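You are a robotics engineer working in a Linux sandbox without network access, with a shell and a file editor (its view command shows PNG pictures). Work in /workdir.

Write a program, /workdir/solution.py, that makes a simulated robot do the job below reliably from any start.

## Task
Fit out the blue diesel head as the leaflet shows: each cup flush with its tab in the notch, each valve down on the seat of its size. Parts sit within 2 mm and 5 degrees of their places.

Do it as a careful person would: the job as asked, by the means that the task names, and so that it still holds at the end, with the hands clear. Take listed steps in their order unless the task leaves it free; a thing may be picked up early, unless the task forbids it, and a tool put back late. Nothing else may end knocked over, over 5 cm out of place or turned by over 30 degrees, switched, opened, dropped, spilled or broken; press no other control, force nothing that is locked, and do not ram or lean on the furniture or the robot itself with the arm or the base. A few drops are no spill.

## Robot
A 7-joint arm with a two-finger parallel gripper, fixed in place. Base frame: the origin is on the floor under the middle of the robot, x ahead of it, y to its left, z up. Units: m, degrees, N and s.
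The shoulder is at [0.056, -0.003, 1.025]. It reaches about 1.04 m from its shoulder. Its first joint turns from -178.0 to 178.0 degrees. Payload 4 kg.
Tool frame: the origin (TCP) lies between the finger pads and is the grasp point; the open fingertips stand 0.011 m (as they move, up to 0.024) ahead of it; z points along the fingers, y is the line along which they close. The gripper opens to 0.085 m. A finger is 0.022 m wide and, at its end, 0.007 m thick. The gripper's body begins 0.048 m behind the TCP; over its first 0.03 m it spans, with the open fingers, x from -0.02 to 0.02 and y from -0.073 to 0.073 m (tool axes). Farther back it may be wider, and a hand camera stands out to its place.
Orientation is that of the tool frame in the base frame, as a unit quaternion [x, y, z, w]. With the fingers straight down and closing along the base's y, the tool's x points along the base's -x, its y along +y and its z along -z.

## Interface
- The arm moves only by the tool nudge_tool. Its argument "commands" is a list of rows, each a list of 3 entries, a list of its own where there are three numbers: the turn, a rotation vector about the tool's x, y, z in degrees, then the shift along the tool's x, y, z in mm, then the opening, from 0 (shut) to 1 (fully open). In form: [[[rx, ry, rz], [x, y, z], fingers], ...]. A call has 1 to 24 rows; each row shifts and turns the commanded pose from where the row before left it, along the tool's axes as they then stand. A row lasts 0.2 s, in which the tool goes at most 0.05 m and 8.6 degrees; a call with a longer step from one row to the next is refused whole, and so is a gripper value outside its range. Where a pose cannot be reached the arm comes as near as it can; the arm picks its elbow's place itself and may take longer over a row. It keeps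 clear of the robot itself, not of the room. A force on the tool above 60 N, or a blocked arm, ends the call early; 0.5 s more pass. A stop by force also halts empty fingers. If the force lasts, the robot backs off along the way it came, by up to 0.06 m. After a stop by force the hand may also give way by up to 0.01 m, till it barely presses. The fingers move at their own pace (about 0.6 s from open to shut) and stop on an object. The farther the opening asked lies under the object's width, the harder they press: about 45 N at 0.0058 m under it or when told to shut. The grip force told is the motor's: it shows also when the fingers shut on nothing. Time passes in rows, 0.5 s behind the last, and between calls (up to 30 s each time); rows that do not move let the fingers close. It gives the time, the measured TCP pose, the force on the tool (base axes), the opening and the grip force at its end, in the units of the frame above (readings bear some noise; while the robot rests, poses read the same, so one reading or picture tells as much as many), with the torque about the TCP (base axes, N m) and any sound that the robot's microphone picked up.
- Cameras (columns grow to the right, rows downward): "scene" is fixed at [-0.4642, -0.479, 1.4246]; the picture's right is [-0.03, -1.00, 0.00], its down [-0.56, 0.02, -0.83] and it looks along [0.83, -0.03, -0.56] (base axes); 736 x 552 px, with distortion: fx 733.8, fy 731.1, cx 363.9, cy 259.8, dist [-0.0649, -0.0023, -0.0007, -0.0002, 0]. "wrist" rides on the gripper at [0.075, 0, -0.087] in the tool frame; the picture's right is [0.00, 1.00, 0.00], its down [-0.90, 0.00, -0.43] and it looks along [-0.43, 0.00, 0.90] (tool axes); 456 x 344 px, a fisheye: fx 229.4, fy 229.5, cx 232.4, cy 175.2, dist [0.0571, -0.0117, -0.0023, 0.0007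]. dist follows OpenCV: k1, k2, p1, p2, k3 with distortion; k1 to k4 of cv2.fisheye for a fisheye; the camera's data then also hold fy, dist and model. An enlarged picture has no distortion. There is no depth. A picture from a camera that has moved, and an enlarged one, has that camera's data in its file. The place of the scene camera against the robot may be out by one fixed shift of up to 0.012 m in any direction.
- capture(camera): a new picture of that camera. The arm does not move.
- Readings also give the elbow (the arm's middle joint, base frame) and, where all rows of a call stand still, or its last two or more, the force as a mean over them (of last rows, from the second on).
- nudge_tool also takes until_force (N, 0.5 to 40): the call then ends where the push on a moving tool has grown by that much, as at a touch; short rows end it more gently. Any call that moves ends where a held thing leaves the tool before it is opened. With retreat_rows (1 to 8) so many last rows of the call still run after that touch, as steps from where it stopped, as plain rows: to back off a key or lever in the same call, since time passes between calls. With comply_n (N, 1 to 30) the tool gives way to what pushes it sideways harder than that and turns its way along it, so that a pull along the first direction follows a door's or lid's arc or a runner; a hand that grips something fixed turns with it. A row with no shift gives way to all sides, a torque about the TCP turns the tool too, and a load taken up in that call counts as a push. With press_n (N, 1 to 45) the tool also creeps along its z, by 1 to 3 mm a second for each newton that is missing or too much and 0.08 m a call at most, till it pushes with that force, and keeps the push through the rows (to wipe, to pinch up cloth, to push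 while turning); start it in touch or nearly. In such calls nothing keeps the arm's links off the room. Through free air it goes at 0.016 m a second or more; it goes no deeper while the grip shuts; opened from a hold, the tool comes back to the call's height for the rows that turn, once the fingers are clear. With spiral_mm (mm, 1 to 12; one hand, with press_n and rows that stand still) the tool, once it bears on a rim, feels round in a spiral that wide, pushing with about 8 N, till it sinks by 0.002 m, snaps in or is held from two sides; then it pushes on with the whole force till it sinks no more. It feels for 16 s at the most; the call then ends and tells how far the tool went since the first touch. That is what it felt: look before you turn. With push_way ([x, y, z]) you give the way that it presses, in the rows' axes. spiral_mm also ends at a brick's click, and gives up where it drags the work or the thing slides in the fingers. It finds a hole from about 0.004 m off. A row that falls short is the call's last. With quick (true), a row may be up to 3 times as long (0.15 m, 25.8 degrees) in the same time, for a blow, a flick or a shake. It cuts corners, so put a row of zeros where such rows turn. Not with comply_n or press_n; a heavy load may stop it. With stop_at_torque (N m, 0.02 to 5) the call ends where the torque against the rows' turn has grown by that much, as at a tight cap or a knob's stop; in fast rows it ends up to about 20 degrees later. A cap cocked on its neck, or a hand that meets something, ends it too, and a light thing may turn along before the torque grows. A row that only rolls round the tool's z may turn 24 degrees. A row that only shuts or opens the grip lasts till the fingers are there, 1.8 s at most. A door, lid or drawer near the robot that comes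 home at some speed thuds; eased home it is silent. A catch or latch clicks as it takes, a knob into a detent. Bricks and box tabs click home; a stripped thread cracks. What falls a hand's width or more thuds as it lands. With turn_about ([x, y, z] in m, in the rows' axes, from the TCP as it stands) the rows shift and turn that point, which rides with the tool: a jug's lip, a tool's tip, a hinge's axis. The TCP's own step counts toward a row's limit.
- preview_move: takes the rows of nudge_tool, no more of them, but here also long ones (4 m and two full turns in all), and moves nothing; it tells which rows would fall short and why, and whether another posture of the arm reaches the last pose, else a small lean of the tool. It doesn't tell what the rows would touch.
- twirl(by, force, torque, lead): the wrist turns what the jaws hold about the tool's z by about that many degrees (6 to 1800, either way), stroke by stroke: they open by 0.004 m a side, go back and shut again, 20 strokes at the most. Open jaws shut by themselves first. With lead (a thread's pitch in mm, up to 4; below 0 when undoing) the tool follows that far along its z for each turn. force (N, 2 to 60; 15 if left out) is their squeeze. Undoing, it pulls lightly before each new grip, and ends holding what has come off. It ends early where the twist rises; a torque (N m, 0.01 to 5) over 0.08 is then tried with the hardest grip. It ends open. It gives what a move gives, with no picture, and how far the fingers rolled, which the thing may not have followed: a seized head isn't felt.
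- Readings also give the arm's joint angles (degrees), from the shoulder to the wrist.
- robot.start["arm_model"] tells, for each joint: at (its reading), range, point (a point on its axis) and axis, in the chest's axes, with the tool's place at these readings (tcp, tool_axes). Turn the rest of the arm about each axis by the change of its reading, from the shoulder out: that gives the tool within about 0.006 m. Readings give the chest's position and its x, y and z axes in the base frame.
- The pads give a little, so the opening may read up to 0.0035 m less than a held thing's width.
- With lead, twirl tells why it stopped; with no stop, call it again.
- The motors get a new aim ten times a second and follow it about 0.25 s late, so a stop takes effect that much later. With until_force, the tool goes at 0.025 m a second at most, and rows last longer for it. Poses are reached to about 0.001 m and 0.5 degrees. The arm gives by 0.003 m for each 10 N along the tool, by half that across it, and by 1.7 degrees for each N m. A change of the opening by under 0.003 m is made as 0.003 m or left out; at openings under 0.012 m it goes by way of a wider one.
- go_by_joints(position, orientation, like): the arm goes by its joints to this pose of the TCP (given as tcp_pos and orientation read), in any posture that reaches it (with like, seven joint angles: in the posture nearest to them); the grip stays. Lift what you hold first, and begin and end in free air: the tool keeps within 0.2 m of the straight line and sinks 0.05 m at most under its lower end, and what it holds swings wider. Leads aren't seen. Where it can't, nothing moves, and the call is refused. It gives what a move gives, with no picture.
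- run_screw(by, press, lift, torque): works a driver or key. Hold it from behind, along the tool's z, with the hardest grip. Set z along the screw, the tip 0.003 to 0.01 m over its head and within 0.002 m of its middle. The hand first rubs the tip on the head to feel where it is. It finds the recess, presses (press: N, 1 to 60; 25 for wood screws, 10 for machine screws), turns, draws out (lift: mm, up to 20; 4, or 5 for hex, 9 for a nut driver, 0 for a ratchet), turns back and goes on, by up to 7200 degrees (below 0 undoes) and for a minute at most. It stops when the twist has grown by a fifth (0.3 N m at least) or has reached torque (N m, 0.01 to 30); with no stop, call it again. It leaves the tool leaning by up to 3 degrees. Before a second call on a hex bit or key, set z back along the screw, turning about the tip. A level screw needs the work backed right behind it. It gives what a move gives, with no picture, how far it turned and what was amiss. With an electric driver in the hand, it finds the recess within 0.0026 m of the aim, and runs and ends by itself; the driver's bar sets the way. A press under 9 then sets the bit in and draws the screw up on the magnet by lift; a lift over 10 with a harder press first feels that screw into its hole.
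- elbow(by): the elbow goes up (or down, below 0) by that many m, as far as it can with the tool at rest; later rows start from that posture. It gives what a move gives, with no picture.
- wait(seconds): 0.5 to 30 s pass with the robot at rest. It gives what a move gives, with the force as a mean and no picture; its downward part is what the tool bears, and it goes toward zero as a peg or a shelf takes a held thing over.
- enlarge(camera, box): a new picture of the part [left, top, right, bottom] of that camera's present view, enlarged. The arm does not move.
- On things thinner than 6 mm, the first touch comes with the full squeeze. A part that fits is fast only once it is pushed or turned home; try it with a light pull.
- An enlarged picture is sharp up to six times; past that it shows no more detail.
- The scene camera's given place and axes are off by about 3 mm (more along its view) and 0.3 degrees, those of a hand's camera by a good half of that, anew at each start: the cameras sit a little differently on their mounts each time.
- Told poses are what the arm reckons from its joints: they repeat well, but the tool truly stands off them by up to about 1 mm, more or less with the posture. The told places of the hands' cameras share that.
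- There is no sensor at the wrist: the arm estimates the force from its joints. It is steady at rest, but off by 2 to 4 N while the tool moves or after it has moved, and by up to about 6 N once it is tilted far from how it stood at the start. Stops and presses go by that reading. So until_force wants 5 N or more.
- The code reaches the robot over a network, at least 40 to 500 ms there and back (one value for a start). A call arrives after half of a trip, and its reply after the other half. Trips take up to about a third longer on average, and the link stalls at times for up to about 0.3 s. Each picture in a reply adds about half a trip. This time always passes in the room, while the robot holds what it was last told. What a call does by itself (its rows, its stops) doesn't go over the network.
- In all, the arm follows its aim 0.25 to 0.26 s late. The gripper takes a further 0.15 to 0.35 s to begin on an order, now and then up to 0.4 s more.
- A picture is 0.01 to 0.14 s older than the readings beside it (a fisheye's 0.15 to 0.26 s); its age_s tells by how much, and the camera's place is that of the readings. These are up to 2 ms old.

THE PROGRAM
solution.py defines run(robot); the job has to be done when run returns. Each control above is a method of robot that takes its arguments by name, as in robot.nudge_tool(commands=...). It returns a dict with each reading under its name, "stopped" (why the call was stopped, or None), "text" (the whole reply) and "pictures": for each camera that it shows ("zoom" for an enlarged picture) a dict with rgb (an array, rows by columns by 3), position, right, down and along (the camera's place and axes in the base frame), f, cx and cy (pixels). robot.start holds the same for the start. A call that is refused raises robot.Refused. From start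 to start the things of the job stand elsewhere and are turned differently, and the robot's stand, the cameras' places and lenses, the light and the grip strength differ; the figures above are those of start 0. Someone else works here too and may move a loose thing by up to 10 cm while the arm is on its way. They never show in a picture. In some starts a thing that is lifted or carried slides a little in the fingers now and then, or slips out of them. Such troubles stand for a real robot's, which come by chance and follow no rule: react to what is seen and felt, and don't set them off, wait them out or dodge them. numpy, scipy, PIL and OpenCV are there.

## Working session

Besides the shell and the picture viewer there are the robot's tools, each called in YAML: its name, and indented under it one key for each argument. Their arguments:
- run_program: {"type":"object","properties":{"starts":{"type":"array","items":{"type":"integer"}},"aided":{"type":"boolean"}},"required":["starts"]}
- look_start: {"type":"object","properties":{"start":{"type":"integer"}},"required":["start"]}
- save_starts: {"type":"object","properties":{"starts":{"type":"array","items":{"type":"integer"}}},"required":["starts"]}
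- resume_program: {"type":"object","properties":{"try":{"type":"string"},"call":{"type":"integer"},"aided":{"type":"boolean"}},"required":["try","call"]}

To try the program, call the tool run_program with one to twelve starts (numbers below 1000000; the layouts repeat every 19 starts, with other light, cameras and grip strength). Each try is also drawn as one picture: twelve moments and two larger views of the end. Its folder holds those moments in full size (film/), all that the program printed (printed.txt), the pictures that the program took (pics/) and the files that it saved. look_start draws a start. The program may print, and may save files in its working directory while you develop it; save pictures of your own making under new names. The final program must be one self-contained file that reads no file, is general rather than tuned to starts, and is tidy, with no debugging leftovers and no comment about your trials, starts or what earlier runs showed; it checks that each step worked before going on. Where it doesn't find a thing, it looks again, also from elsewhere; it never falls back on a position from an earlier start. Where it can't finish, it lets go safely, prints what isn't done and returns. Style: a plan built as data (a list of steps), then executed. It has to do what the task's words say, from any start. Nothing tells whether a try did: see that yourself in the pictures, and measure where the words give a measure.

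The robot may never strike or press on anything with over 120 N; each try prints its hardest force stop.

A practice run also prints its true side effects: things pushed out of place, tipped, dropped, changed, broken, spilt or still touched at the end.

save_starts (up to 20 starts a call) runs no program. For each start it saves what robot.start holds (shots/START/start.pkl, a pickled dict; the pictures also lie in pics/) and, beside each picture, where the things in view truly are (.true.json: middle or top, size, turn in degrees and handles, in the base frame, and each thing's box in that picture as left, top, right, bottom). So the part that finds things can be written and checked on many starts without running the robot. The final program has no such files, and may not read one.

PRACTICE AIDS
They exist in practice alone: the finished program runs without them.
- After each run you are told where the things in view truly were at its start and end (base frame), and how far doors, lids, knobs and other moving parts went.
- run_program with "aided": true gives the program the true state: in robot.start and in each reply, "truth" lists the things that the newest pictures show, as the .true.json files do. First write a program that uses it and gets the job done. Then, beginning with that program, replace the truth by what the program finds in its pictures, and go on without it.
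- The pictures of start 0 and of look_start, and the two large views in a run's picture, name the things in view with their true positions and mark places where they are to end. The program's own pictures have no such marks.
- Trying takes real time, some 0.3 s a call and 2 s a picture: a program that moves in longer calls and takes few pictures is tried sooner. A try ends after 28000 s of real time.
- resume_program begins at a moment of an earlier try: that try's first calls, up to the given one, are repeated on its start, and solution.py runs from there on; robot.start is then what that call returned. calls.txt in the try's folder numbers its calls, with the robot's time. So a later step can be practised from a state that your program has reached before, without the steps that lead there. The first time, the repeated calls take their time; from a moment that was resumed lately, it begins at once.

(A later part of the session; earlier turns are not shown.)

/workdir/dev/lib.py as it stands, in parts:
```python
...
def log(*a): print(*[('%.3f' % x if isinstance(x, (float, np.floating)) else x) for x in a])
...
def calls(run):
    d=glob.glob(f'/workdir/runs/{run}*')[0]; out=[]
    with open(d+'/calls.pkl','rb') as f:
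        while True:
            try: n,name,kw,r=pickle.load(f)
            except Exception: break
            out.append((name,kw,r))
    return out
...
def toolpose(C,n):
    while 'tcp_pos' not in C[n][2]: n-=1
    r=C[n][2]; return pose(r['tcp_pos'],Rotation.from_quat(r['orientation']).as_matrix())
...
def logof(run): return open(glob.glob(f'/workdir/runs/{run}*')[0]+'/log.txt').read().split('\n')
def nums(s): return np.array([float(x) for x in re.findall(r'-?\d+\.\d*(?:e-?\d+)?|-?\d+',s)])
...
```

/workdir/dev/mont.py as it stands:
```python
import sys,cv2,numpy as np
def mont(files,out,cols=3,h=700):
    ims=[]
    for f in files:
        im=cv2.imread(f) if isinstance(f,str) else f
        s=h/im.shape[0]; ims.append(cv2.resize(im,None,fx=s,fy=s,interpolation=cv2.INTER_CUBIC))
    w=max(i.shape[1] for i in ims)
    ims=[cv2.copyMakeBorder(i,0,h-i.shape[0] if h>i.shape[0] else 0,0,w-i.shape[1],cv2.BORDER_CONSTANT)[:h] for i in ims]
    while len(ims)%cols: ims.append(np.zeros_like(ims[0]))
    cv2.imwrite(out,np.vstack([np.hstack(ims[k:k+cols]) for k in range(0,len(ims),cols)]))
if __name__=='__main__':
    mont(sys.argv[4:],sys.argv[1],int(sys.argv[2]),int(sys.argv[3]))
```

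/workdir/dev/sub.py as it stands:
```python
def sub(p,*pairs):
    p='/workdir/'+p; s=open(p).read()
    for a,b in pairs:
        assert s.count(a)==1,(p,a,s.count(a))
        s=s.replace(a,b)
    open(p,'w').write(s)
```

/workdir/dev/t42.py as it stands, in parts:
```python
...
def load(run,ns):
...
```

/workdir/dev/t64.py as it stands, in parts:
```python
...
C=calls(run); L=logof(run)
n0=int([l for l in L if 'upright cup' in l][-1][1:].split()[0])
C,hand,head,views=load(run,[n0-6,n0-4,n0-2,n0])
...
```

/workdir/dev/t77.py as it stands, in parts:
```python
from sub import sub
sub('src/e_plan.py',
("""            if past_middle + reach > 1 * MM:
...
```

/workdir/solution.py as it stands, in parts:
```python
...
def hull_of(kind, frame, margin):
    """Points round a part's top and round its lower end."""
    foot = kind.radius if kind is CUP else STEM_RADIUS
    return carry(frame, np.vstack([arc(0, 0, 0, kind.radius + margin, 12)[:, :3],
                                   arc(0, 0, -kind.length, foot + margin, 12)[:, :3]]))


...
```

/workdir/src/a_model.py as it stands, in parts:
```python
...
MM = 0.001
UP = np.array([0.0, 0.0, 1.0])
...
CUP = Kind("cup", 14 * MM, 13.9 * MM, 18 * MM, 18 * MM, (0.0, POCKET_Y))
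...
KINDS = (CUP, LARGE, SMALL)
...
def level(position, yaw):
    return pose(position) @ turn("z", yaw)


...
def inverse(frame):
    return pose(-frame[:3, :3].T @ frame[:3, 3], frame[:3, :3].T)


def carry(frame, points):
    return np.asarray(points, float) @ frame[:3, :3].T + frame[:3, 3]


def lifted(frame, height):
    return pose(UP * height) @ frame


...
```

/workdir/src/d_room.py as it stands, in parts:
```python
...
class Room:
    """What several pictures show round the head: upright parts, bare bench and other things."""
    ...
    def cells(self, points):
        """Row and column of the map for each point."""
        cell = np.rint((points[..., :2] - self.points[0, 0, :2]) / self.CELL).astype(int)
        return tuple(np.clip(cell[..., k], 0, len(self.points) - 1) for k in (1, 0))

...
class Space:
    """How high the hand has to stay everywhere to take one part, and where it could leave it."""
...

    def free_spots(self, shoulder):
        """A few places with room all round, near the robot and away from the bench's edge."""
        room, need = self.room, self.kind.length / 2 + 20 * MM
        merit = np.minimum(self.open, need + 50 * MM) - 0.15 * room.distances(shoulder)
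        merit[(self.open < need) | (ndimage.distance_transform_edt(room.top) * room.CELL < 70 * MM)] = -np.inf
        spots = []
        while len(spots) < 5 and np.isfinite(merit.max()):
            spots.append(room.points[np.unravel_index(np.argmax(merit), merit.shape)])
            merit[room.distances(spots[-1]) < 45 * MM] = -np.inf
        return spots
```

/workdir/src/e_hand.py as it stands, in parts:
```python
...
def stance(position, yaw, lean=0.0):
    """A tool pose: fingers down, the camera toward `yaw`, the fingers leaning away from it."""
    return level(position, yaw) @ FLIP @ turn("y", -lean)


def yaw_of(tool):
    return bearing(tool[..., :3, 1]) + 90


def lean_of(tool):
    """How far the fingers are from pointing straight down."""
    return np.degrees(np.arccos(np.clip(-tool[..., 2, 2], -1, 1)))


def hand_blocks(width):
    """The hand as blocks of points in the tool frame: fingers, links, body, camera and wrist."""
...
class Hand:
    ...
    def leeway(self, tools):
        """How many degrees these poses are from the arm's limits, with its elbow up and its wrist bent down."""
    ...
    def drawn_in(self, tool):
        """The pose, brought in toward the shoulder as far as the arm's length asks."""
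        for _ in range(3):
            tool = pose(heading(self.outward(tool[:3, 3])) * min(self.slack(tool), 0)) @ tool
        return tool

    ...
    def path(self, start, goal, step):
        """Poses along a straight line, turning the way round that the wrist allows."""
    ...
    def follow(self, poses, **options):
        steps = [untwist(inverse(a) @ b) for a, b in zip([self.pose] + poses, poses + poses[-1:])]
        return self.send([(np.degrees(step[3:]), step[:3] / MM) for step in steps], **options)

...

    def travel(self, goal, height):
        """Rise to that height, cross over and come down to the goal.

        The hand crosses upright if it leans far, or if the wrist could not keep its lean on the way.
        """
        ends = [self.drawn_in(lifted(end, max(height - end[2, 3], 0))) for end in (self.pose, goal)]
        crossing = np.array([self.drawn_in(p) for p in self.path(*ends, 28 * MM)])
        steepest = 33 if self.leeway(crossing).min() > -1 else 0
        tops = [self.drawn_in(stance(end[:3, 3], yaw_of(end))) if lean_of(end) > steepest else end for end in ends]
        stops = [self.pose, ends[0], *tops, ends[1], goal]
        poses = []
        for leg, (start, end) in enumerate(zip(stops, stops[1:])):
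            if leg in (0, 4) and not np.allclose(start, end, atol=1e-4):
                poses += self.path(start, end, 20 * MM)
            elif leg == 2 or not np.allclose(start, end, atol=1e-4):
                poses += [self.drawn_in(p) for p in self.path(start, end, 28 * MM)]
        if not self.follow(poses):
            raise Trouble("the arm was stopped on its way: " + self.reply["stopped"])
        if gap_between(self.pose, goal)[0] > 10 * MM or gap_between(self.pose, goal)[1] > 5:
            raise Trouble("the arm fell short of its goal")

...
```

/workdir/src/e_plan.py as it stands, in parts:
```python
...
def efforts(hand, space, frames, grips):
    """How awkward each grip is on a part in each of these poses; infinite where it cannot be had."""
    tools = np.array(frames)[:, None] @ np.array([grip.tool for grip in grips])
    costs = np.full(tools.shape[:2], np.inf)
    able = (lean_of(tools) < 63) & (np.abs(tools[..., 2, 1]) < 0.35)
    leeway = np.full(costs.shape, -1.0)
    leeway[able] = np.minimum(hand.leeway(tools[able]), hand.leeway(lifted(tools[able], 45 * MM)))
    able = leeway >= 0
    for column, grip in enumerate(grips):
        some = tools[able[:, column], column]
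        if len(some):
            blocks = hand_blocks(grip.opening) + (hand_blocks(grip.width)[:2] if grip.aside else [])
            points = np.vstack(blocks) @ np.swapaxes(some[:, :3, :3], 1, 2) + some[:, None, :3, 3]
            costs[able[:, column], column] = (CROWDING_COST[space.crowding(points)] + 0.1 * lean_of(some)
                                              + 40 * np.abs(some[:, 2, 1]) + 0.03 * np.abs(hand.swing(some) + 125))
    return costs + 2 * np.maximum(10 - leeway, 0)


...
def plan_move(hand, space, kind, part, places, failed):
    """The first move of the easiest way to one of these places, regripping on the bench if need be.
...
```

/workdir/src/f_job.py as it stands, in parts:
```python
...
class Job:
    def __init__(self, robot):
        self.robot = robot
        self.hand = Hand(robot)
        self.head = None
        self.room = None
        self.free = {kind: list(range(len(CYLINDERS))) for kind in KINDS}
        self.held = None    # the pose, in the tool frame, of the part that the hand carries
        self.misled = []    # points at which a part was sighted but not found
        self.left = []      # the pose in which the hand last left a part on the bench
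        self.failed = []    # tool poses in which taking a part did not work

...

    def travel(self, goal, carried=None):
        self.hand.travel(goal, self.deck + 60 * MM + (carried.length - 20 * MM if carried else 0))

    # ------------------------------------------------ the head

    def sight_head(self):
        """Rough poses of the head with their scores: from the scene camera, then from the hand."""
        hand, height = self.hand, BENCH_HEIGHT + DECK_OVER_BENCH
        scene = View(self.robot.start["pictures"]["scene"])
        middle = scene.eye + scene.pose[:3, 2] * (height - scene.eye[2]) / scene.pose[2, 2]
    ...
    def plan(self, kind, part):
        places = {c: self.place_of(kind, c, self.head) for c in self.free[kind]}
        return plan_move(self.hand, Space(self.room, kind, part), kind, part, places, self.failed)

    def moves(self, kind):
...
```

View /workdir/runs/033_start111/film.png

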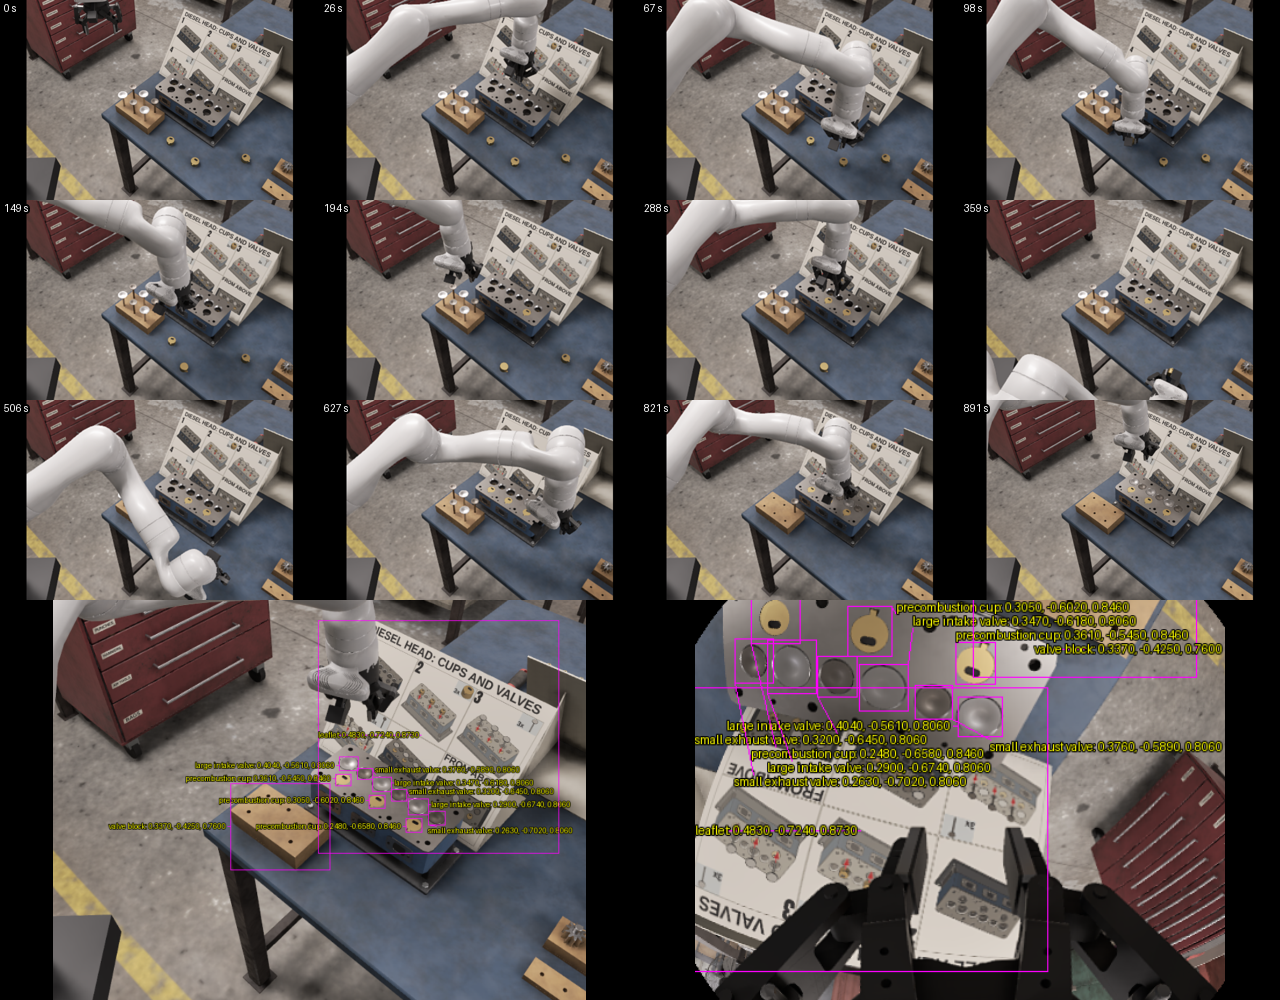

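```bash
cd /workdir/runs; head -c 900 033_start111/calls.txt; echo; for s in 110 111 114 115; do echo == $s; grep -nE -i "stop|left|thud" 033_start$s/calls.txt | cut -c1-200 | grep -viE "push|touch" | head -12; done; ls 033_start111/pics | head -5; ls 033_start111/pics | wc -l
```

```text
1 7.7 s nudge_tool
2 7.8 s capture
3 9.8 s nudge_tool
4 10.0 s enlarge
5 13.2 s nudge_tool
6 13.4 s enlarge
7 16.6 s nudge_tool
8 16.8 s enlarge
9 20.0 s nudge_tool
10 20.2 s enlarge
11 23.8 s nudge_tool
12 24.1 s enlarge
13 26.1 s nudge_tool
14 28.0 s nudge_tool
15 32.2 s nudge_tool
16 33.7 s nudge_tool
17 36.3 s nudge_tool
18 36.5 s capture
19 38.5 s nudge_tool
20 38.7 s capture
21 40.9 s nudge_tool
22 41.1 s capture
23 43.5 s nudge_tool
24 43.6 s capture
25 54.7 s nudge_tool
26 54.9 s enlarge
27 56.3 s nudge_tool
28 58.6 s nudge_tool
29 59.7 s nudge_tool
30 61.0 s nudge_tool
31 61.2 s enlarge
32 63.1 s nudge_tool
33 64.5 s nudge_tool
34 65.7 s nudge_tool
35 67.2 s nudge_tool
36 70.1 s nudge_tool
37 70.3 s enlarge
38 70.6 s enlarge
39 73.7 s nudge_tool
40 73.9 s capture
41 76.1 s nudge_tool
42 76.3 s capture
43 78.5 s nudge_tool
44 78.7 s capture
45 81.0 s nudge_tool
46 81.2 s capture

== 110
== 111
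== 114
== 115
000_scene.json
000_scene.png
000_wrist.json
000_wrist.png
003_wrist.json
368
```

run_program:
  starts: [120,121,122,123,124,125,126,127,128,129]

```text
start 120: the program ran to its end; ended at 527 s after 350 calls; force stops 0; side effects: none; picture: runs/034_start120/film.png
truly, at the start (base frame, m): large intake valve middle [0.335, -0.427, 0.795], turned -137.0 degrees; small exhaust valve middle [0.375, -0.389, 0.795], turned -137.0 degrees; precombustion cup middle [0.207, -0.533, 0.749], turned -117.0 degrees; large intake valve middle [0.339, -0.35, 0.795], turned -137.0 degrees; small exhaust valve middle [0.295, -0.464, 0.795], turned -137.0 degrees; precombustion cup middle [0.151, -0.605, 0.749], turned -139.0 degrees; large intake valve middle [0.258, -0.424, 0.795], turned -137.0 degrees; small exhaust valve middle [0.298, -0.387, 0.795], turned -137.0 degrees; precombustion cup middle [0.106, -0.675, 0.749], turned -70.0 degrees
truly, at the end (base frame, m): large intake valve middle [0.29, -0.674, 0.806], turned -170.0 degrees; small exhaust valve middle [0.376, -0.589, 0.806], turned -156.0 degrees; precombustion cup middle [0.361, -0.545, 0.846], turned -134.0 degrees; large intake valve middle [0.404, -0.561, 0.806], turned 120.0 degrees; small exhaust valve middle [0.319, -0.645, 0.806], turned -159.0 degrees; precombustion cup middle [0.305, -0.602, 0.846], turned -135.0 degrees; large intake valve middle [0.347, -0.618, 0.806], turned 150.0 degrees; small exhaust valve middle [0.263, -0.702, 0.806], turned -180.0 degrees; precombustion cup middle [0.248, -0.659, 0.846], turned -134.0 degrees; leaflet middle [0.416, -0.781, 0.873], turned -137.0 degrees; valve block middle [0.317, -0.407, 0.76], turned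 -137.0 degrees
All cups and valves are fitted.

start 121: the program ran to its end; ended at 623 s after 384 calls; force stops 0; side effects: none; picture: runs/034_start121/film.png
truly, at the start (base frame, m): large intake valve middle [0.331, -0.45, 0.795], turned -130.0 degrees; small exhaust valve middle [0.367, -0.408, 0.795], turned -130.0 degrees; precombustion cup middle [0.175, -0.501, 0.749], turned -101.0 degrees; large intake valve middle [0.325, -0.373, 0.795], turned -130.0 degrees; small exhaust valve middle [0.296, -0.492, 0.795], turned -130.0 degrees; precombustion cup middle [0.13, -0.728, 0.749], turned -180.0 degrees; large intake valve middle [0.255, -0.457, 0.795], turned -130.0 degrees; small exhaust valve middle [0.29, -0.415, 0.795], turned -130.0 degrees; precombustion cup middle [0.151, -0.639, 0.749], turned -108.0 degrees; valve block middle [0.311, -0.433, 0.76], turned -130.0 degrees
truly, at the end (base frame, m): large intake valve middle [0.403, -0.561, 0.806], turned -163.0 degrees; small exhaust valve middle [0.376, -0.589, 0.806], turned -141.0 degrees; precombustion cup middle [0.305, -0.602, 0.846], turned -132.0 degrees; large intake valve middle [0.347, -0.618, 0.806], turned -179.0 degrees; small exhaust valve middle [0.319, -0.645, 0.806], turned -145.0 degrees; precombustion cup middle [0.361, -0.545, 0.846], turned -134.0 degrees; large intake valve middle [0.29, -0.674, 0.806], turned -148.0 degrees; small exhaust valve middle [0.263, -0.702, 0.806], turned -149.0 degrees; precombustion cup middle [0.248, -0.658, 0.846], turned -135.0 degrees; leaflet middle [0.465, -0.744, 0.873], turned -133.0 degrees; valve block middle [0.311, -0.433, 0.76], turned -130.0 degrees
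cup: it is not where it was seen; trying again
cup: it did not come up with the fingers; trying again
All cups and valves are fitted.

start 122: the program ran to its end; ended at 328 s after 193 calls; force stops 0; side effects: diesel cup on the floor; picture: runs/034_start122/film.png
truly, at the start (base frame, m): large intake valve middle [0.345, -0.441, 0.795], turned -128.0 degrees; small exhaust valve middle [0.379, -0.398, 0.795], turned -128.0 degrees; precombustion cup middle [0.236, -0.555, 0.749], turned -111.0 degrees; large intake valve middle [0.337, -0.364, 0.795], turned -128.0 degrees; small exhaust valve middle [0.311, -0.484, 0.795], turned -128.0 degrees; precombustion cup middle [0.15, -0.613, 0.749], turned -170.0 degrees; large intake valve middle [0.269, -0.45, 0.795], turned -128.0 degrees; small exhaust valve middle [0.303, -0.407, 0.795], turned -128.0 degrees; precombustion cup middle [0.068, -0.705, 0.749], turned -96.0 degrees; valve block middle [0.324, -0.424, 0.76], turned -128.0 degrees
truly, at the end (base frame, m): large intake valve middle [0.345, -0.441, 0.795], turned -128.0 degrees; small exhaust valve middle [0.379, -0.398, 0.795], turned -128.0 degrees; precombustion cup middle [0.248, -0.658, 0.846], turned -135.0 degrees; large intake valve middle [0.337, -0.364, 0.795], turned -128.0 degrees; small exhaust valve middle [0.311, -0.484, 0.795], turned -128.0 degrees; precombustion cup middle [0.361, -0.545, 0.846], turned -136.0 degrees; large intake valve middle [0.269, -0.45, 0.795], turned -128.0 degrees; small exhaust valve middle [0.303, -0.407, 0.795], turned -128.0 degrees; precombustion cup middle [-0.352, -0.017, 0.014], turned 143.0 degrees; stubby screwdriver middle [-0.074, -0.81, 0.756], turned -127.0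 degrees; new gear middle [0.066, -0.903, 0.778], turned -135.0 degrees; screw block middle [-0.014, -0.87, 0.747], turned -135.0 degrees; gear block middle [0.043, -0.926, 0.755], turned -135.0 degrees; new gear middle [0.019, -0.95, 0.778], turned -135.0 degrees; leaflet middle [0.447, -0.763, 0.873], turned -136.0 degrees; valve block middle [0.324, -0.424, 0.76], turned -128.0 degrees
cup: the arm was stopped on its way: stopped in row 10: the held thing left the tool; the commanded pose is now the measured one; trying again
Stopped at 'fit cup 3': no cup was found that the hand can take.
Not done: fit cup 3; fit large valve 1; fit large valve 2; fit large valve 3; fit small valve 1; fit small valve 2; fit small valve 3; check all nine places.

start 123: the program ran to its end; ended at 546 s after 355 calls; force stops 0; side effects: none; picture: runs/034_start123/film.png
truly, at the start (base frame, m): large intake valve middle [0.318, -0.448, 0.795], turned -134.0 degrees; small exhaust valve middle [0.356, -0.409, 0.795], turned -134.0 degrees; precombustion cup middle [0.184, -0.517, 0.749], turned -77.0 degrees; large intake valve middle [0.318, -0.371, 0.795], turned -134.0 degrees; small exhaust valve middle [0.28, -0.488, 0.795], turned -134.0 degrees; precombustion cup middle [0.224, -0.557, 0.749], turned -136.0 degrees; large intake valve middle [0.241, -0.45, 0.795], turned -134.0 degrees; small exhaust valve middle [0.279, -0.411, 0.795], turned -134.0 degrees; precombustion cup middle [0.106, -0.696, 0.749], turned -93.0 degrees; valve block middle [0.299, -0.429, 0.76], turned -134.0 degrees
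truly, at the end (base frame, m): large intake valve middle [0.347, -0.618, 0.806], turned -169.0 degrees; small exhaust valve middle [0.376, -0.589, 0.806], turned -131.0 degrees; precombustion cup middle [0.361, -0.545, 0.846], turned -136.0 degrees; large intake valve middle [0.404, -0.561, 0.806], turned -160.0 degrees; small exhaust valve middle [0.32, -0.645, 0.806], turned -155.0 degrees; precombustion cup middle [0.248, -0.658, 0.846], turned -135.0 degrees; large intake valve middle [0.29, -0.674, 0.806], turned -3.0 degrees; small exhaust valve middle [0.263, -0.702, 0.806], turned -149.0 degrees; precombustion cup middle [0.305, -0.602, 0.846], turned -132.0 degrees; leaflet middle [0.477, -0.73, 0.873], turned -138.0 degrees; valve block middle [0.299, -0.429, 0.76], turned -134.0 degrees
cup: the arm was stopped on its way: stopped in row 9: the held thing left the tool; the commanded pose is now the measured one; trying again
All cups and valves are fitted.

start 124: the program ran to its end; ended at 592 s after 366 calls; force stops 0; side effects: none; picture: runs/034_start124/film.png
truly, at the start (base frame, m): large intake valve middle [0.303, -0.478, 0.795], turned -144.0 degrees; small exhaust valve middle [0.347, -0.446, 0.795], turned -144.0 degrees; precombustion cup middle [0.16, -0.555, 0.749], turned -105.0 degrees; large intake valve middle [0.315, -0.402, 0.795], turned -144.0 degrees; small exhaust valve middle [0.259, -0.511, 0.795], turned -144.0 degrees; precombustion cup middle [0.122, -0.593, 0.749], turned -152.0 degrees; large intake valve middle [0.227, -0.467, 0.795], turned -144.0 degrees; small exhaust valve middle [0.271, -0.435, 0.795], turned -144.0 degrees; precombustion cup middle [0.073, -0.638, 0.749], turned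 -44.0 degrees; valve block middle [0.287, -0.456, 0.76], turned -144.0 degrees
truly, at the end (base frame, m): large intake valve middle [0.403, -0.561, 0.806], turned -167.0 degrees; small exhaust valve middle [0.263, -0.702, 0.806], turned 175.0 degrees; precombustion cup middle [0.361, -0.545, 0.846], turned -138.0 degrees; large intake valve middle [0.29, -0.674, 0.806], turned -179.0 degrees; small exhaust valve middle [0.319, -0.645, 0.806], turned -146.0 degrees; precombustion cup middle [0.305, -0.602, 0.846], turned -133.0 degrees; large intake valve middle [0.347, -0.618, 0.806], turned -170.0 degrees; small exhaust valve middle [0.376, -0.589, 0.806], turned -179.0 degrees; precombustion cup middle [0.248, -0.659, 0.846], turned -134.0 degrees; leaflet middle [0.448, -0.752, 0.873], turned -133.0 degrees; valve block middle [0.287, -0.456, 0.76], turned -144.0 degrees
small valve: it did not come up with the fingers; trying again
All cups and valves are fitted.

start 125: the program ran to its end; ended at 475 s after 345 calls; force stops 0; side effects: none; picture: runs/034_start125/film.png
truly, at the start (base frame, m): large intake valve middle [0.324, -0.453, 0.795], turned -144.0 degrees; small exhaust valve middle [0.368, -0.421, 0.795], turned -144.0 degrees; precombustion cup middle [0.218, -0.576, 0.749], turned -99.0 degrees; large intake valve middle [0.336, -0.377, 0.795], turned -144.0 degrees; small exhaust valve middle [0.28, -0.486, 0.795], turned -144.0 degrees; precombustion cup middle [0.143, -0.56, 0.749], turned -134.0 degrees; large intake valve middle [0.248, -0.442, 0.795], turned -144.0 degrees; small exhaust valve middle [0.292, -0.41, 0.795], turned -144.0 degrees; precombustion cup middle [0.109, -0.692, 0.749],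 turned -98.0 degrees; stubby screwdriver middle [-0.074, -0.81, 0.756], turned -127.0 degrees
truly, at the end (base frame, m): large intake valve middle [0.347, -0.617, 0.806], turned -180.0 degrees; small exhaust valve middle [0.376, -0.589, 0.806], turned -176.0 degrees; precombustion cup middle [0.248, -0.658, 0.846], turned -132.0 degrees; large intake valve middle [0.29, -0.674, 0.806], turned -177.0 degrees; small exhaust valve middle [0.319, -0.645, 0.806], turned 179.0 degrees; precombustion cup middle [0.305, -0.602, 0.846], turned -134.0 degrees; large intake valve middle [0.403, -0.561, 0.806], turned 169.0 degrees; small exhaust valve middle [0.263, -0.702, 0.806], turned 176.0 degrees; precombustion cup middle [0.362, -0.545, 0.846], turned -135.0 degrees; leaflet middle [0.467, -0.743, 0.873], turned -135.0 degrees; valve block middle [0.308, -0.431, 0.76], turned -144.0 degrees
All cups and valves are fitted.

start 126: the program ran to its end; ended at 621 s after 348 calls; force stops 0; side effects: none; picture: runs/034_start126/film.png
truly, at the start (base frame, m): large intake valve middle [0.32, -0.445, 0.795], turned -141.0 degrees; small exhaust valve middle [0.363, -0.41, 0.795], turned -141.0 degrees; precombustion cup middle [0.148, -0.719, 0.749], turned -120.0 degrees; large intake valve middle [0.329, -0.368, 0.795], turned -141.0 degrees; small exhaust valve middle [0.277, -0.479, 0.795], turned -141.0 degrees; precombustion cup middle [0.247, -0.551, 0.749], turned -166.0 degrees; large intake valve middle [0.243, -0.437, 0.795], turned -141.0 degrees; small exhaust valve middle [0.286, -0.403, 0.795], turned -141.0 degrees; precombustion cup middle [0.151, -0.605, 0.749], turned -107.0 degrees; valve block middle [0.303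, -0.424, 0.76], turned -141.0 degrees
truly, at the end (base frame, m): large intake valve middle [0.347, -0.618, 0.806], turned -171.0 degrees; small exhaust valve middle [0.376, -0.589, 0.806], turned -162.0 degrees; precombustion cup middle [0.248, -0.658, 0.846], turned -135.0 degrees; large intake valve middle [0.29, -0.674, 0.806], turned -178.0 degrees; small exhaust valve middle [0.319, -0.645, 0.806], turned -172.0 degrees; precombustion cup middle [0.361, -0.545, 0.846], turned -137.0 degrees; large intake valve middle [0.403, -0.561, 0.806], turned 176.0 degrees; small exhaust valve middle [0.263, -0.702, 0.806], turned -180.0 degrees; precombustion cup middle [0.305, -0.602, 0.846], turned -132.0 degrees; leaflet middle [0.449, -0.754, 0.873], turned -133.0 degrees; valve block middle [0.303, -0.424, 0.76], turned -141.0 degrees
All cups and valves are fitted.

start 127: the program ran to its end; ended at 681 s after 429 calls; force stops 0; side effects: none; picture: runs/034_start127/film.png
truly, at the start (base frame, m): large intake valve middle [0.331, -0.463, 0.795], turned -153.0 degrees; small exhaust valve middle [0.38, -0.438, 0.795], turned -153.0 degrees; precombustion cup middle [0.198, -0.569, 0.749], turned -88.0 degrees; large intake valve middle [0.356, -0.39, 0.795], turned -153.0 degrees; small exhaust valve middle [0.283, -0.488, 0.795], turned -153.0 degrees; precombustion cup middle [0.149, -0.629, 0.749], turned -175.0 degrees; large intake valve middle [0.258, -0.44, 0.795], turned -153.0 degrees; small exhaust valve middle [0.307, -0.415, 0.795], turned -153.0 degrees; precombustion cup middle [0.117, -0.768, 0.749], turned -43.0 degrees; valve block middle [0.319, -0.439, 0.76], turned -153.0 degrees
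truly, at the end (base frame, m): large intake valve middle [0.29, -0.674, 0.806], turned -163.0 degrees; small exhaust valve middle [0.376, -0.589, 0.806], turned -149.0 degrees; precombustion cup middle [0.305, -0.602, 0.846], turned -133.0 degrees; large intake valve middle [0.347, -0.618, 0.806], turned 150.0 degrees; small exhaust valve middle [0.319, -0.645, 0.806], turned -164.0 degrees; precombustion cup middle [0.361, -0.545, 0.846], turned -137.0 degrees; large intake valve middle [0.404, -0.561, 0.806], turned 150.0 degrees; small exhaust valve middle [0.263, -0.702, 0.806], turned -174.0 degrees; precombustion cup middle [0.249, -0.658, 0.846], turned -136.0 degrees; leaflet middle [0.458, -0.744, 0.873], turned -135.0 degrees; valve block middle [0.319, -0.439, 0.76], turned -153.0 degrees
cup: it is not where it was seen; trying again
cup: it does not go in; trying again
All cups and valves are fitted.

start 128: the program ran to its end; ended at 492 s after 276 calls; force stops 0; side effects: diesel intake on the floor; picture: runs/034_start128/film.png
truly, at the start (base frame, m): large intake valve middle [0.36, -0.432, 0.795], turned -134.0 degrees; small exhaust valve middle [0.398, -0.393, 0.795], turned -134.0 degrees; precombustion cup middle [0.229, -0.549, 0.749], turned -112.0 degrees; large intake valve middle [0.36, -0.355, 0.795], turned -134.0 degrees; small exhaust valve middle [0.321, -0.472, 0.795], turned -134.0 degrees; precombustion cup middle [0.127, -0.715, 0.749], turned 179.0 degrees; large intake valve middle [0.283, -0.434, 0.795], turned -134.0 degrees; small exhaust valve middle [0.321, -0.395, 0.795], turned -134.0 degrees; precombustion cup middle [0.133, -0.581, 0.749], turned -95.0 degrees; valve block middle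 [0.341, -0.414, 0.76], turned -134.0 degrees
truly, at the end (base frame, m): large intake valve middle [0.29, -0.674, 0.806], turned -179.0 degrees; small exhaust valve middle [0.398, -0.393, 0.795], turned -135.0 degrees; precombustion cup middle [0.249, -0.658, 0.846], turned -133.0 degrees; large intake valve middle [0.247, -0.088, 0.049], turned 100.0 degrees; small exhaust valve middle [0.321, -0.472, 0.795], turned -135.0 degrees; precombustion cup middle [0.362, -0.545, 0.846], turned -136.0 degrees; large intake valve middle [0.347, -0.618, 0.806], turned -171.0 degrees; small exhaust valve middle [0.321, -0.394, 0.795], turned -135.0 degrees; precombustion cup middle [0.305, -0.602, 0.846], turned -132.0 degrees; leaflet middle [0.476, -0.725, 0.873], turned -137.0 degrees; valve block middle [0.341, -0.413, 0.76], turned -135.0 degrees; new gear middle [0.066, -0.903, 0.778], turned -135.0 degrees
large valve: the arm was stopped on its way: stopped in row 5: the held thing left the tool; the commanded pose is now the measured one; trying again
large valve: it did not come up with the fingers; trying again
Stopped at 'fit large valve 3': no large valve was found that the hand can take.
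Not done: fit large valve 3; fit small valve 1; fit small valve 2; fit small valve 3; check all nine places.

start 129: the program ran to its end; ended at 566 s after 360 calls; force stops 0; side effects: none; picture: runs/034_start129/film.png
truly, at the start (base frame, m): large intake valve middle [0.355, -0.451, 0.795], turned -136.0 degrees; small exhaust valve middle [0.395, -0.413, 0.795], turned -136.0 degrees; precombustion cup middle [0.253, -0.516, 0.749], turned -124.0 degrees; large intake valve middle [0.357, -0.374, 0.795], turned -136.0 degrees; small exhaust valve middle [0.315, -0.489, 0.795], turned -136.0 degrees; precombustion cup middle [0.152, -0.631, 0.749], turned -126.0 degrees; large intake valve middle [0.278, -0.45, 0.795], turned -136.0 degrees; small exhaust valve middle [0.318, -0.412, 0.795], turned -136.0 degrees; precombustion cup middle [0.177, -0.562, 0.749], turned -87.0 degrees; valve block middle [0.336, -0.431, 0.76], turned -136.0 degrees
truly, at the end (base frame, m): large intake valve middle [0.404, -0.561, 0.806], turned 119.0 degrees; small exhaust valve middle [0.32, -0.645, 0.806], turned -171.0 degrees; precombustion cup middle [0.248, -0.658, 0.846], turned -135.0 degrees; large intake valve middle [0.347, -0.618, 0.806], turned -149.0 degrees; small exhaust valve middle [0.376, -0.589, 0.806], turned -128.0 degrees; precombustion cup middle [0.361, -0.545, 0.846], turned -136.0 degrees; large intake valve middle [0.29, -0.674, 0.806], turned -147.0 degrees; small exhaust valve middle [0.263, -0.702, 0.806], turned -165.0 degrees; precombustion cup middle [0.305, -0.602, 0.846], turned -134.0 degrees; leaflet middle [0.464, -0.736, 0.873], turned -135.0 degrees; valve block middle [0.336, -0.431, 0.76],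 turned -136.0 degrees
All cups and valves are fitted.
```

```bash
cd /workdir/runs; for s in 122 128; do echo == $s; ls 034_start$s/film | tr '\n' ' '; echo; ls 034_start$s/pics/*.png | xargs -n1 basename | sed 's/_wrist.png/w/; s/_zoom.png/z/' | tail -62 | tr '\n' ' '; echo; done; sed -n '138,165p' 034_start122/calls.txt | tr '\n' '|'; echo; sed -n '205,260p' 034_start128/calls.txt | sed 's/nudge_tool/n/' | tr '\n' '|'
```

```text
== 122
00_0s.png 01_22s.png 02_51s.png 03_63s.png 04_84s.png 05_103s.png 06_128s.png 07_166s.png 08_207s.png 09_236s.png 10_288s.png 11_328s.png 
103z 104z 119z 120z 123w 125w 127w 129w 132w 133z 135w 136z 138w 139z 142w 143z 145w 146z 148w 149z 152w 153z 155w 156z 158w 159z 161w 162z 165w 166z 168w 169z 171w 174w 176w 178w 180w 182w 185w 186z 188w 189z 191w 192z 195w 196z 198w 199z 201w 202z 204w 205z 207w 208z 211w 212z 214w 215z 217w 218z 220w 221z 
== 128
00_0s.png 01_30s.png 02_56s.png 03_80s.png 04_103s.png 05_133s.png 06_159s.png 07_206s.png 08_258s.png 09_330s.png 10_396s.png 11_492s.png 
109z 110z 119z 120z 129z 130z 132w 134w 137w 139w 143z 147z 151z 152z 164z 165z 167w 170w 172w 174w 176z 181z 197z 198z 201w 203w 205w 207w 210z 215z 218z 220z 222z 236z 237z 239w 241w 243w 245w 249z 253z 260w 262w 264w 266w 269z 273z 276z 278z 280z 292z 293z 295w 297w 299w 301w 304w 306w 308w 310w 312w 314w 
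138 234.4 s enlarge|139 236.5 s nudge_tool|140 236.5 s capture|141 236.8 s enlarge|142 239.1 s nudge_tool|143 239.2 s capture|144 239.3 s enlarge|145 248.8 s nudge_tool|146 248.9 s capture|147 250.8 s nudge_tool|148 250.8 s capture|149 253.5 s nudge_tool|150 253.6 s capture|151 255.8 s nudge_tool|152 255.9 s capture|153 258.2 s nudge_tool|154 258.3 s capture|155 260.8 s nudge_tool|156 260.8 s capture|157 271.2 s nudge_tool|158 271.3 s capture|159 271.4 s enlarge|160 273.8 s nudge_tool|161 273.9 s capture|162 274.0 s enlarge|163 276.9 s nudge_tool|164 276.9 s capture|165 277.1 s enlarge|
205 333.6 s capture|206 335.4 s n|207 335.5 s capture|208 337.5 s n|209 337.5 s capture|210 339.7 s n|211 339.7 s capture|212 356.4 s n|213 359.5 s n|214 359.6 s enlarge|215 360.6 s n|216 362.7 s n|217 364.4 s n|218 364.4 s enlarge|219 366.1 s n|220 367.4 s n|221 368.8 s n|222 374.1 s n|223 376.1 s n|224 376.1 s capture|225 377.9 s n|226 377.9 s capture|227 379.9 s n|228 380.0 s capture|229 382.1 s n|230 382.2 s capture|231 396.3 s n|232 396.3 s enlarge|233 397.4 s n|234 399.5 s n|235 401.3 s n|236 401.4 s enlarge|237 403.8 s n|238 406.9 s n|239 407.0 s enlarge|240 408.2 s n|241 408.3 s enlarge|242 410.1 s n|243 410.2 s enlarge|244 411.6 s n|245 412.6 s n|246 413.5 s n|247 414.5 s n|248 418.6 s n|249 422.8 s n|250 424.2 s n|251 425.4 s n|252 427.1 s n|253 428.1 s n|254 428.1 s enlarge|255 428.2 s enlarge|256 431.4 s n|257 431.4 s capture|258 433.2 s n|259 433.3 s capture|260 435.3 s n|
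```

View /workdir/runs/034_start128/film.png

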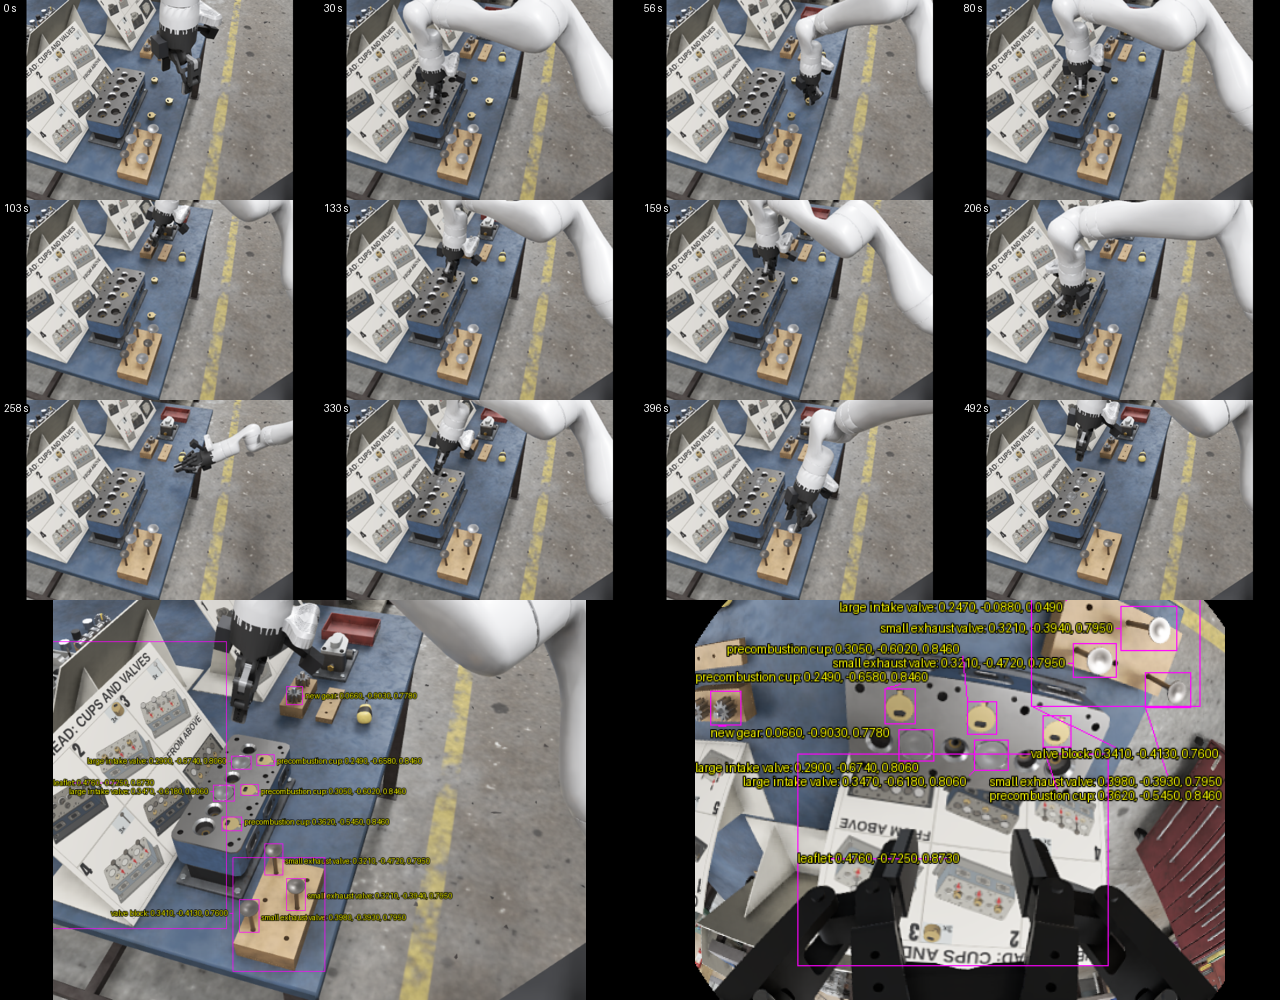

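```bash
cd /workdir/dev; cat > t78.py <<'E'
from lib import *
import os
for d in sorted(glob.glob('/workdir/runs/0[1-3][0-9]_*')):
    if not os.path.exists(d+'/log.txt'): continue
    run=os.path.basename(d); L=logof(run); g=None; out=[]; C=None
    for l in L:
        if '] gripped' in l:
            v=nums(l.split('gripped')[1]); g=(int(l[1:].split()[0]),v[0],v[4:7],'T' )
        if '] in hand' in l and g:
            v=nums(l.split('in hand')[1])[:3]; s=np.linalg.norm(v-g[2])
            if s>2.0: out.append('slide w%.0f z%.0f->%.0f (%.1f)'%(g[1]*1000,g[2][2],v[2],s))
            g=None
        if 'held thing left' in l and 'NOTE' in l and g:
            C=C or calls(run); n=int(l[1:].split()[0]); r=C[n][2]
            out.append('DROP w%.0f z%.0f row%s/%d dt%.1f h%.0f'%(g[1]*1000,g[2][2],re.search(r'row (\d+)',l).group(1),len(C[n][1]['commands']),r['time_s']-C[g[0]][2]['time_s'],r['tcp_pos'][2]*1000-740)); g=None
    if out: print(run,'; '.join(out))
E
python3 t78.py
```

```text
010_start3 slide w28 z14->12 (2.4)Traceback (most recent call last):
  File "/workdir/dev/t78.py", line 15, in <module>
    out.append('DROP w%.0f z%.0f row%s/%d dt%.1f h%.0f'%(g[1]*1000,g[2][2],re.search(r'row (\d+)',l).group(1),len(C[n][1]['commands']),r['time_s']-C[g[0]][2]['time_s'],r['tcp_pos'][2]*1000-740)); g=None
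                                                                                                                                                   ~~~~~~~~~~^^^^^^^^^^
KeyError: 'time_s'
```

```bash
cd /workdir/dev; sed -i "s/r\['time_s'\]-C\[g\[0\]\]\[2\]\['time_s'\]/r['time_s']-[c[2]['time_s'] for c in C[:g[0]+1] if 'time_s' in c[2]][-1]/" t78.py; python3 t78.py
```

```text
010_start3 slide w28 z14->12 (2.4)
013_start7 slide w27 z11->23 (12.6); DROP w27 z12 row6/9 dt1.8 h144
014_start12 DROP w28 z15 row6/12 dt3.6 h155; slide w28 z15->18 (2.7)
014_start15 DROP w28 z15 row7/12 dt4.2 h169
014_start17 DROP w28 z14 row12/15 dt6.3 h169
014_start8 slide w28 z14->17 (3.4); slide w27 z10->17 (7.1)
015_start17 slide w35 z10->14 (4.5); DROP w35 z11 row5/9 dt2.6 h138
015_start21 slide w34 z11->14 (3.4); slide w35 z11->21 (11.2); slide w28 z11->22 (11.9)
015_start23 slide w35 z11->23 (12.6); slide w27 z11->13 (2.3); slide w28 z11->19 (8.3)
016_start0 DROP w28 z16 row5/24 dt3.3 h138; slide w34 z5->22 (17.5)
021_start30 slide w28 z18->16 (2.0); slide w35 z4->23 (19.3)
021_start32 slide w28 z14->17 (3.2); DROP w35 z4 row6/9 dt1.7 h140; slide w35 z6->19 (13.5); slide w27 z6->9 (3.0)
021_start33 slide w34 z10->13 (2.6)
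022_start40 DROP w28 z15 row6/12 dt4.0 h169; slide w34 z6->8 (2.9); slide w28 z6->11 (5.3)
022_start50 DROP w28 z14 row7/15 dt3.4 h157; slide w28 z16->14 (2.7); slide w27 z5->17 (13.4)
022_start69 slide w28 z14->14 (2.0)
026_start7 DROP w28 z17 row5/5 dt1.6 h168; slide w28 z15->19 (3.5)
026_start8 slide w28 z14->12 (3.0); slide w29 z14->16 (2.3)
028_start101 DROP w28 z14 row5/5 dt2.5 h52
028_start105 DROP w28 z14 row8/17 dt4.3 h172
028_start106 slide w28 z16->18 (2.7)
028_start107 slide w28 z15->15 (2.3)
028_start109 slide w34 z11->14 (3.0)
029_start109 slide w27 z5->7 (2.6)
031_start0 DROP w28 z20 row12/21 dt4.7 h172
032_start7 DROP w18 z21 row24/24 dt7.0 h86; DROP w18 z21 row16/24 dt5.3 h173
```

```bash
cd /workdir; cp solution.py bak/final_v1.py; mkdir -p bak/src_v1; cp src/*.py bak/src_v1/; cd dev; cat > t79.py <<'E'
from sub import sub
sub('src/a_model.py',
("""def lifted(frame, height):
""","""def carry_each(frames, points):
    return points @ np.swapaxes(frames[:, :3, :3], 1, 2) + frames[:, None, :3, 3]


def lifted(frame, height):
"""))
sub('src/e_hand.py',
("""    def travel(self, goal, height):
        \"\"\"Rise to that height, cross over and come down to the goal.

        The hand crosses upright if it leans far, or if the wrist could not keep its lean on the way.
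        \"\"\"
        ends = [self.drawn_in(lifted(end, max(height - end[2, 3], 0))) for end in (self.pose, goal)]
        crossing = np.array([self.drawn_in(p) for p in self.path(*ends, 28 * MM)])
        steepest = 33 if self.leeway(crossing).min() > -1 else 0
        tops = [self.drawn_in(stance(end[:3, 3], yaw_of(end))) if lean_of(end) > steepest else end for end in ends]
        stops = [self.pose, ends[0], *tops, ends[1], goal]
        poses = []
        for leg, (start, end) in enumerate(zip(stops, stops[1:])):
            if leg in (0, 4) and not np.allclose(start, end, atol=1e-4):
                poses += self.path(start, end, 20 * MM)
            elif leg == 2 or not np.allclose(start, end, atol=1e-4):
                poses += [self.drawn_in(p) for p in self.path(start, end, 28 * MM)]
        if not self.follow(poses):
""","""    def leg(self, start, end, step):
        return [] if np.allclose(start, end, atol=1e-4) else self.path(start, end, step)

    def crossing(self, goal, height):
        \"\"\"Poses at that height from over the tool to over the goal.

        The hand crosses upright if it leans far, or if the wrist could not keep its lean on the way.
        \"\"\"
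        ends = [self.drawn_in(lifted(end, max(height - end[2, 3], 0))) for end in (self.pose, goal)]
        straight = np.array([self.drawn_in(p) for p in self.path(*ends, 28 * MM)])
        steepest = 33 if self.leeway(straight).min() > -1 else 0
        tops = [self.drawn_in(stance(end[:3, 3], yaw_of(end))) if lean_of(end) > steepest else end for end in ends]
        poses = self.leg(ends[0], tops[0], 28 * MM) + self.path(*tops, 28 * MM) + self.leg(tops[1], ends[1], 28 * MM)
        return np.array(ends[:1] + [self.drawn_in(p) for p in poses])

    def lowered(self, poses, spare):
        \"\"\"The poses, let down by the height they have to spare, with ramps that begin and end in good time.\"\"\"
        index = np.arange(len(poses))
        sinks = np.min(np.maximum(spare, 0) + 20 * MM * np.maximum(np.abs(index - index[:, None]) - 1, 0), axis=1)
        low = np.array([lifted(p, -sink) for p, sink in zip(poses, sinks)])
        return low if self.leeway(low).min() > min(self.leeway(poses).min(), 0) - 1 else poses

    def travel(self, goal, height, spare=None):
        \"\"\"Rise to that height, cross over and come down to the goal; `spare` tells where it may stay lower.\"\"\"
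        way = self.crossing(goal, height)
        if spare:
            way = self.lowered(way, spare(way))
        if not self.follow(self.leg(self.pose, way[0], 20 * MM) + list(way[1:]) + self.leg(way[-1], goal, 20 * MM)):
"""))
sub('src/d_room.py',
("""    def free_spots(self, shoulder):
""","""    def headroom(self, points):
        \"\"\"For each set of points: how far it stays over all things, a cup that has strayed among them.\"\"\"
        ceiling = np.maximum(self.ceilings[-1], self.room.bench + CUP.length)
        return np.min(points[..., 2] - ceiling[self.room.cells(points)], axis=-1)

    def free_spots(self, shoulder):
"""))
sub('src/e_plan.py',
("""            points = np.vstack(blocks) @ np.swapaxes(some[:, :3, :3], 1, 2) + some[:, None, :3, 3]
""","""            points = carry_each(some, np.vstack(blocks))
"""))
sub('src/f_job.py',
("""        self.room = None
""","""        self.room = None
        self.space = None
"""),
("""    def travel(self, goal, carried=None):
        self.hand.travel(goal, self.deck + 60 * MM + (carried.length - 20 * MM if carried else 0))
""","""    def travel(self, goal, carried=None):
        \"\"\"Go to the goal over all things; a cup is kept as low as they allow, since it rolls if it falls far.\"\"\"
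        def spare(tools):
            points = np.vstack(hand_blocks(self.hand.width) + [hull_of(CUP, self.held, 5 * MM)])
            return self.space.headroom(carry_each(tools, points)) - 20 * MM

        height = self.deck + 60 * MM + (carried.length - 20 * MM if carried else 0)
        self.hand.travel(goal, height, spare if carried is CUP else None)
"""),
("""        return plan_move(self.hand, Space(self.room, kind, part), kind, part, places, self.failed)
""","""        self.space = Space(self.room, kind, part)
        return plan_move(self.hand, self.space, kind, part, places, self.failed)
"""))
E
python3 t79.py
cat > t80.py <<'E'
from t42 import *
import os
g=Room.__init__.__globals__; g['log']=lambda *a:None
for run in sys.argv[1:]:
    C=calls(run); L=logof(run)
    for l in L:
        if '] gripped' not in l: continue
        n=int(l[1:].split()[0]); v=nums(l.split('gripped')[1])
        ups=[x for x in L[:L.index(l)] if 'upright cup' in x]
        if not ups or v[0]>0.0295 or v[9]>790: continue
        n0=int(ups[-1][1:].split()[0])
        if n-n0>14: continue
        try: _,hand,head,views=load(run,[n0-6,n0-4,n0-2,n0])
        except Exception as e: continue
        room=Room(head,views,KINDS)
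        hand.pose=toolpose(C,n+1); hand.width=v[0]
        part=level(v[7:10]*MM,0); held=inverse(toolpose(C,n))@part
        m=n+2
        while C[m+1][0]=='nudge_tool': m+=1
        goal=toolpose(C,m)
        sp=Space(room,CUP,part)
        t0=time.time()
        way=hand.crossing(goal,head[2,3]+0.058)
        pts=np.vstack(hand_blocks(hand.width)+[hull_of(CUP,held,5*MM)])
        low=hand.lowered(way,sp.headroom(carry_each(way,pts))-20*MM)
        b=np.array([carry(inverse(head),carry(p@held,-UP*0.018)) for p in low])*1000
        print(run,n,'%.2fs'%(time.time()-t0),' '.join('%d%s'%(z+115,'*' if abs(x)<135 and abs(y)<60 else '') for x,y,z in b),'| from',b[0,:2].round())
E
python3 t80.py 028_start102 028_start103 028_start104 028_start106
```

```text
028_start102 30 0.00s 75 95 115 135 135 135* 135* | from [-19. 189.]
028_start102 67 0.00s 135 135 135 135* 135* 135* | from [-134.  109.]
028_start102 98 0.00s 115 135 135 135* 135* 135* 135* 135* 135* 135* 135* 135* | from [-214.   62.]
028_start103 30 0.00s 75 95 115 135 135 135 135 135* 135* 135* 135* | from [-236.  124.]
028_start103 74 0.00s 94 114 134 135 135 135 135* 135* 135* | from [-118.  127.]
028_start103 101 0.00s 134 135 135 135* 135* | from [-14. 107.]
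028_start104 30 0.00s 115 135 135 135 135 135* 135* 135* 135* | from [-205.  100.]
028_start104 65 0.00s 66 86 106 126 135 135 135 135* 135* 135* | from [-25. 171.]
028_start104 91 0.00s 134 134 135 135* 135* | from [-25. 115.]
028_start106 30 0.00s 75 95 115 135 135 135* 135* | from [-86. 168.]
028_start106 58 0.01s 115 135 135 135 135 135 135* 135* 135* 135* 135* 135* | from [-202.   99.]
028_start106 97 0.00s 134 135 135 135 135* 135* 135* | from [-43. 106.]
```

```bash
cd /workdir/runs; sed -n '92,122p' 034_start122/calls.txt | sed 's/nudge_tool/n/' | tr '\n' '|'; cd /workdir/dev; python3 - <<'E'
import cv2,glob
from mont import mont
d='/workdir/runs/034_start122/'
ims=[]
for f in ['film/06_128s.png','film/07_166s.png','film/08_207s.png','pics/123_wrist.png','pics/127_wrist.png','pics/129_wrist.png']:
    im=cv2.imread(d+f); cv2.putText(im,f[5:],(5,25),0,0.9,(0,255,0),2); ims.append(im)
mont(ims,'/workdir/pics/a.jpg',3,420)
E
```

```text
92 148.1 s n|93 165.6 s n|94 166.6 s n|95 168.9 s n|96 169.9 s n|97 171.7 s n|98 173.1 s n|99 173.2 s enlarge|100 173.3 s enlarge|101 176.8 s n|102 176.9 s capture|103 178.7 s n|104 178.8 s capture|105 180.8 s n|106 180.9 s capture|107 183.2 s n|108 183.2 s capture|109 192.2 s n|110 192.2 s capture|111 192.4 s enlarge|112 194.7 s n|113 194.7 s capture|114 194.9 s enlarge|115 197.7 s n|116 197.8 s capture|117 197.9 s enlarge|118 206.9 s n|119 206.9 s capture|120 207.1 s enlarge|121 209.6 s n|122 209.7 s capture|
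```

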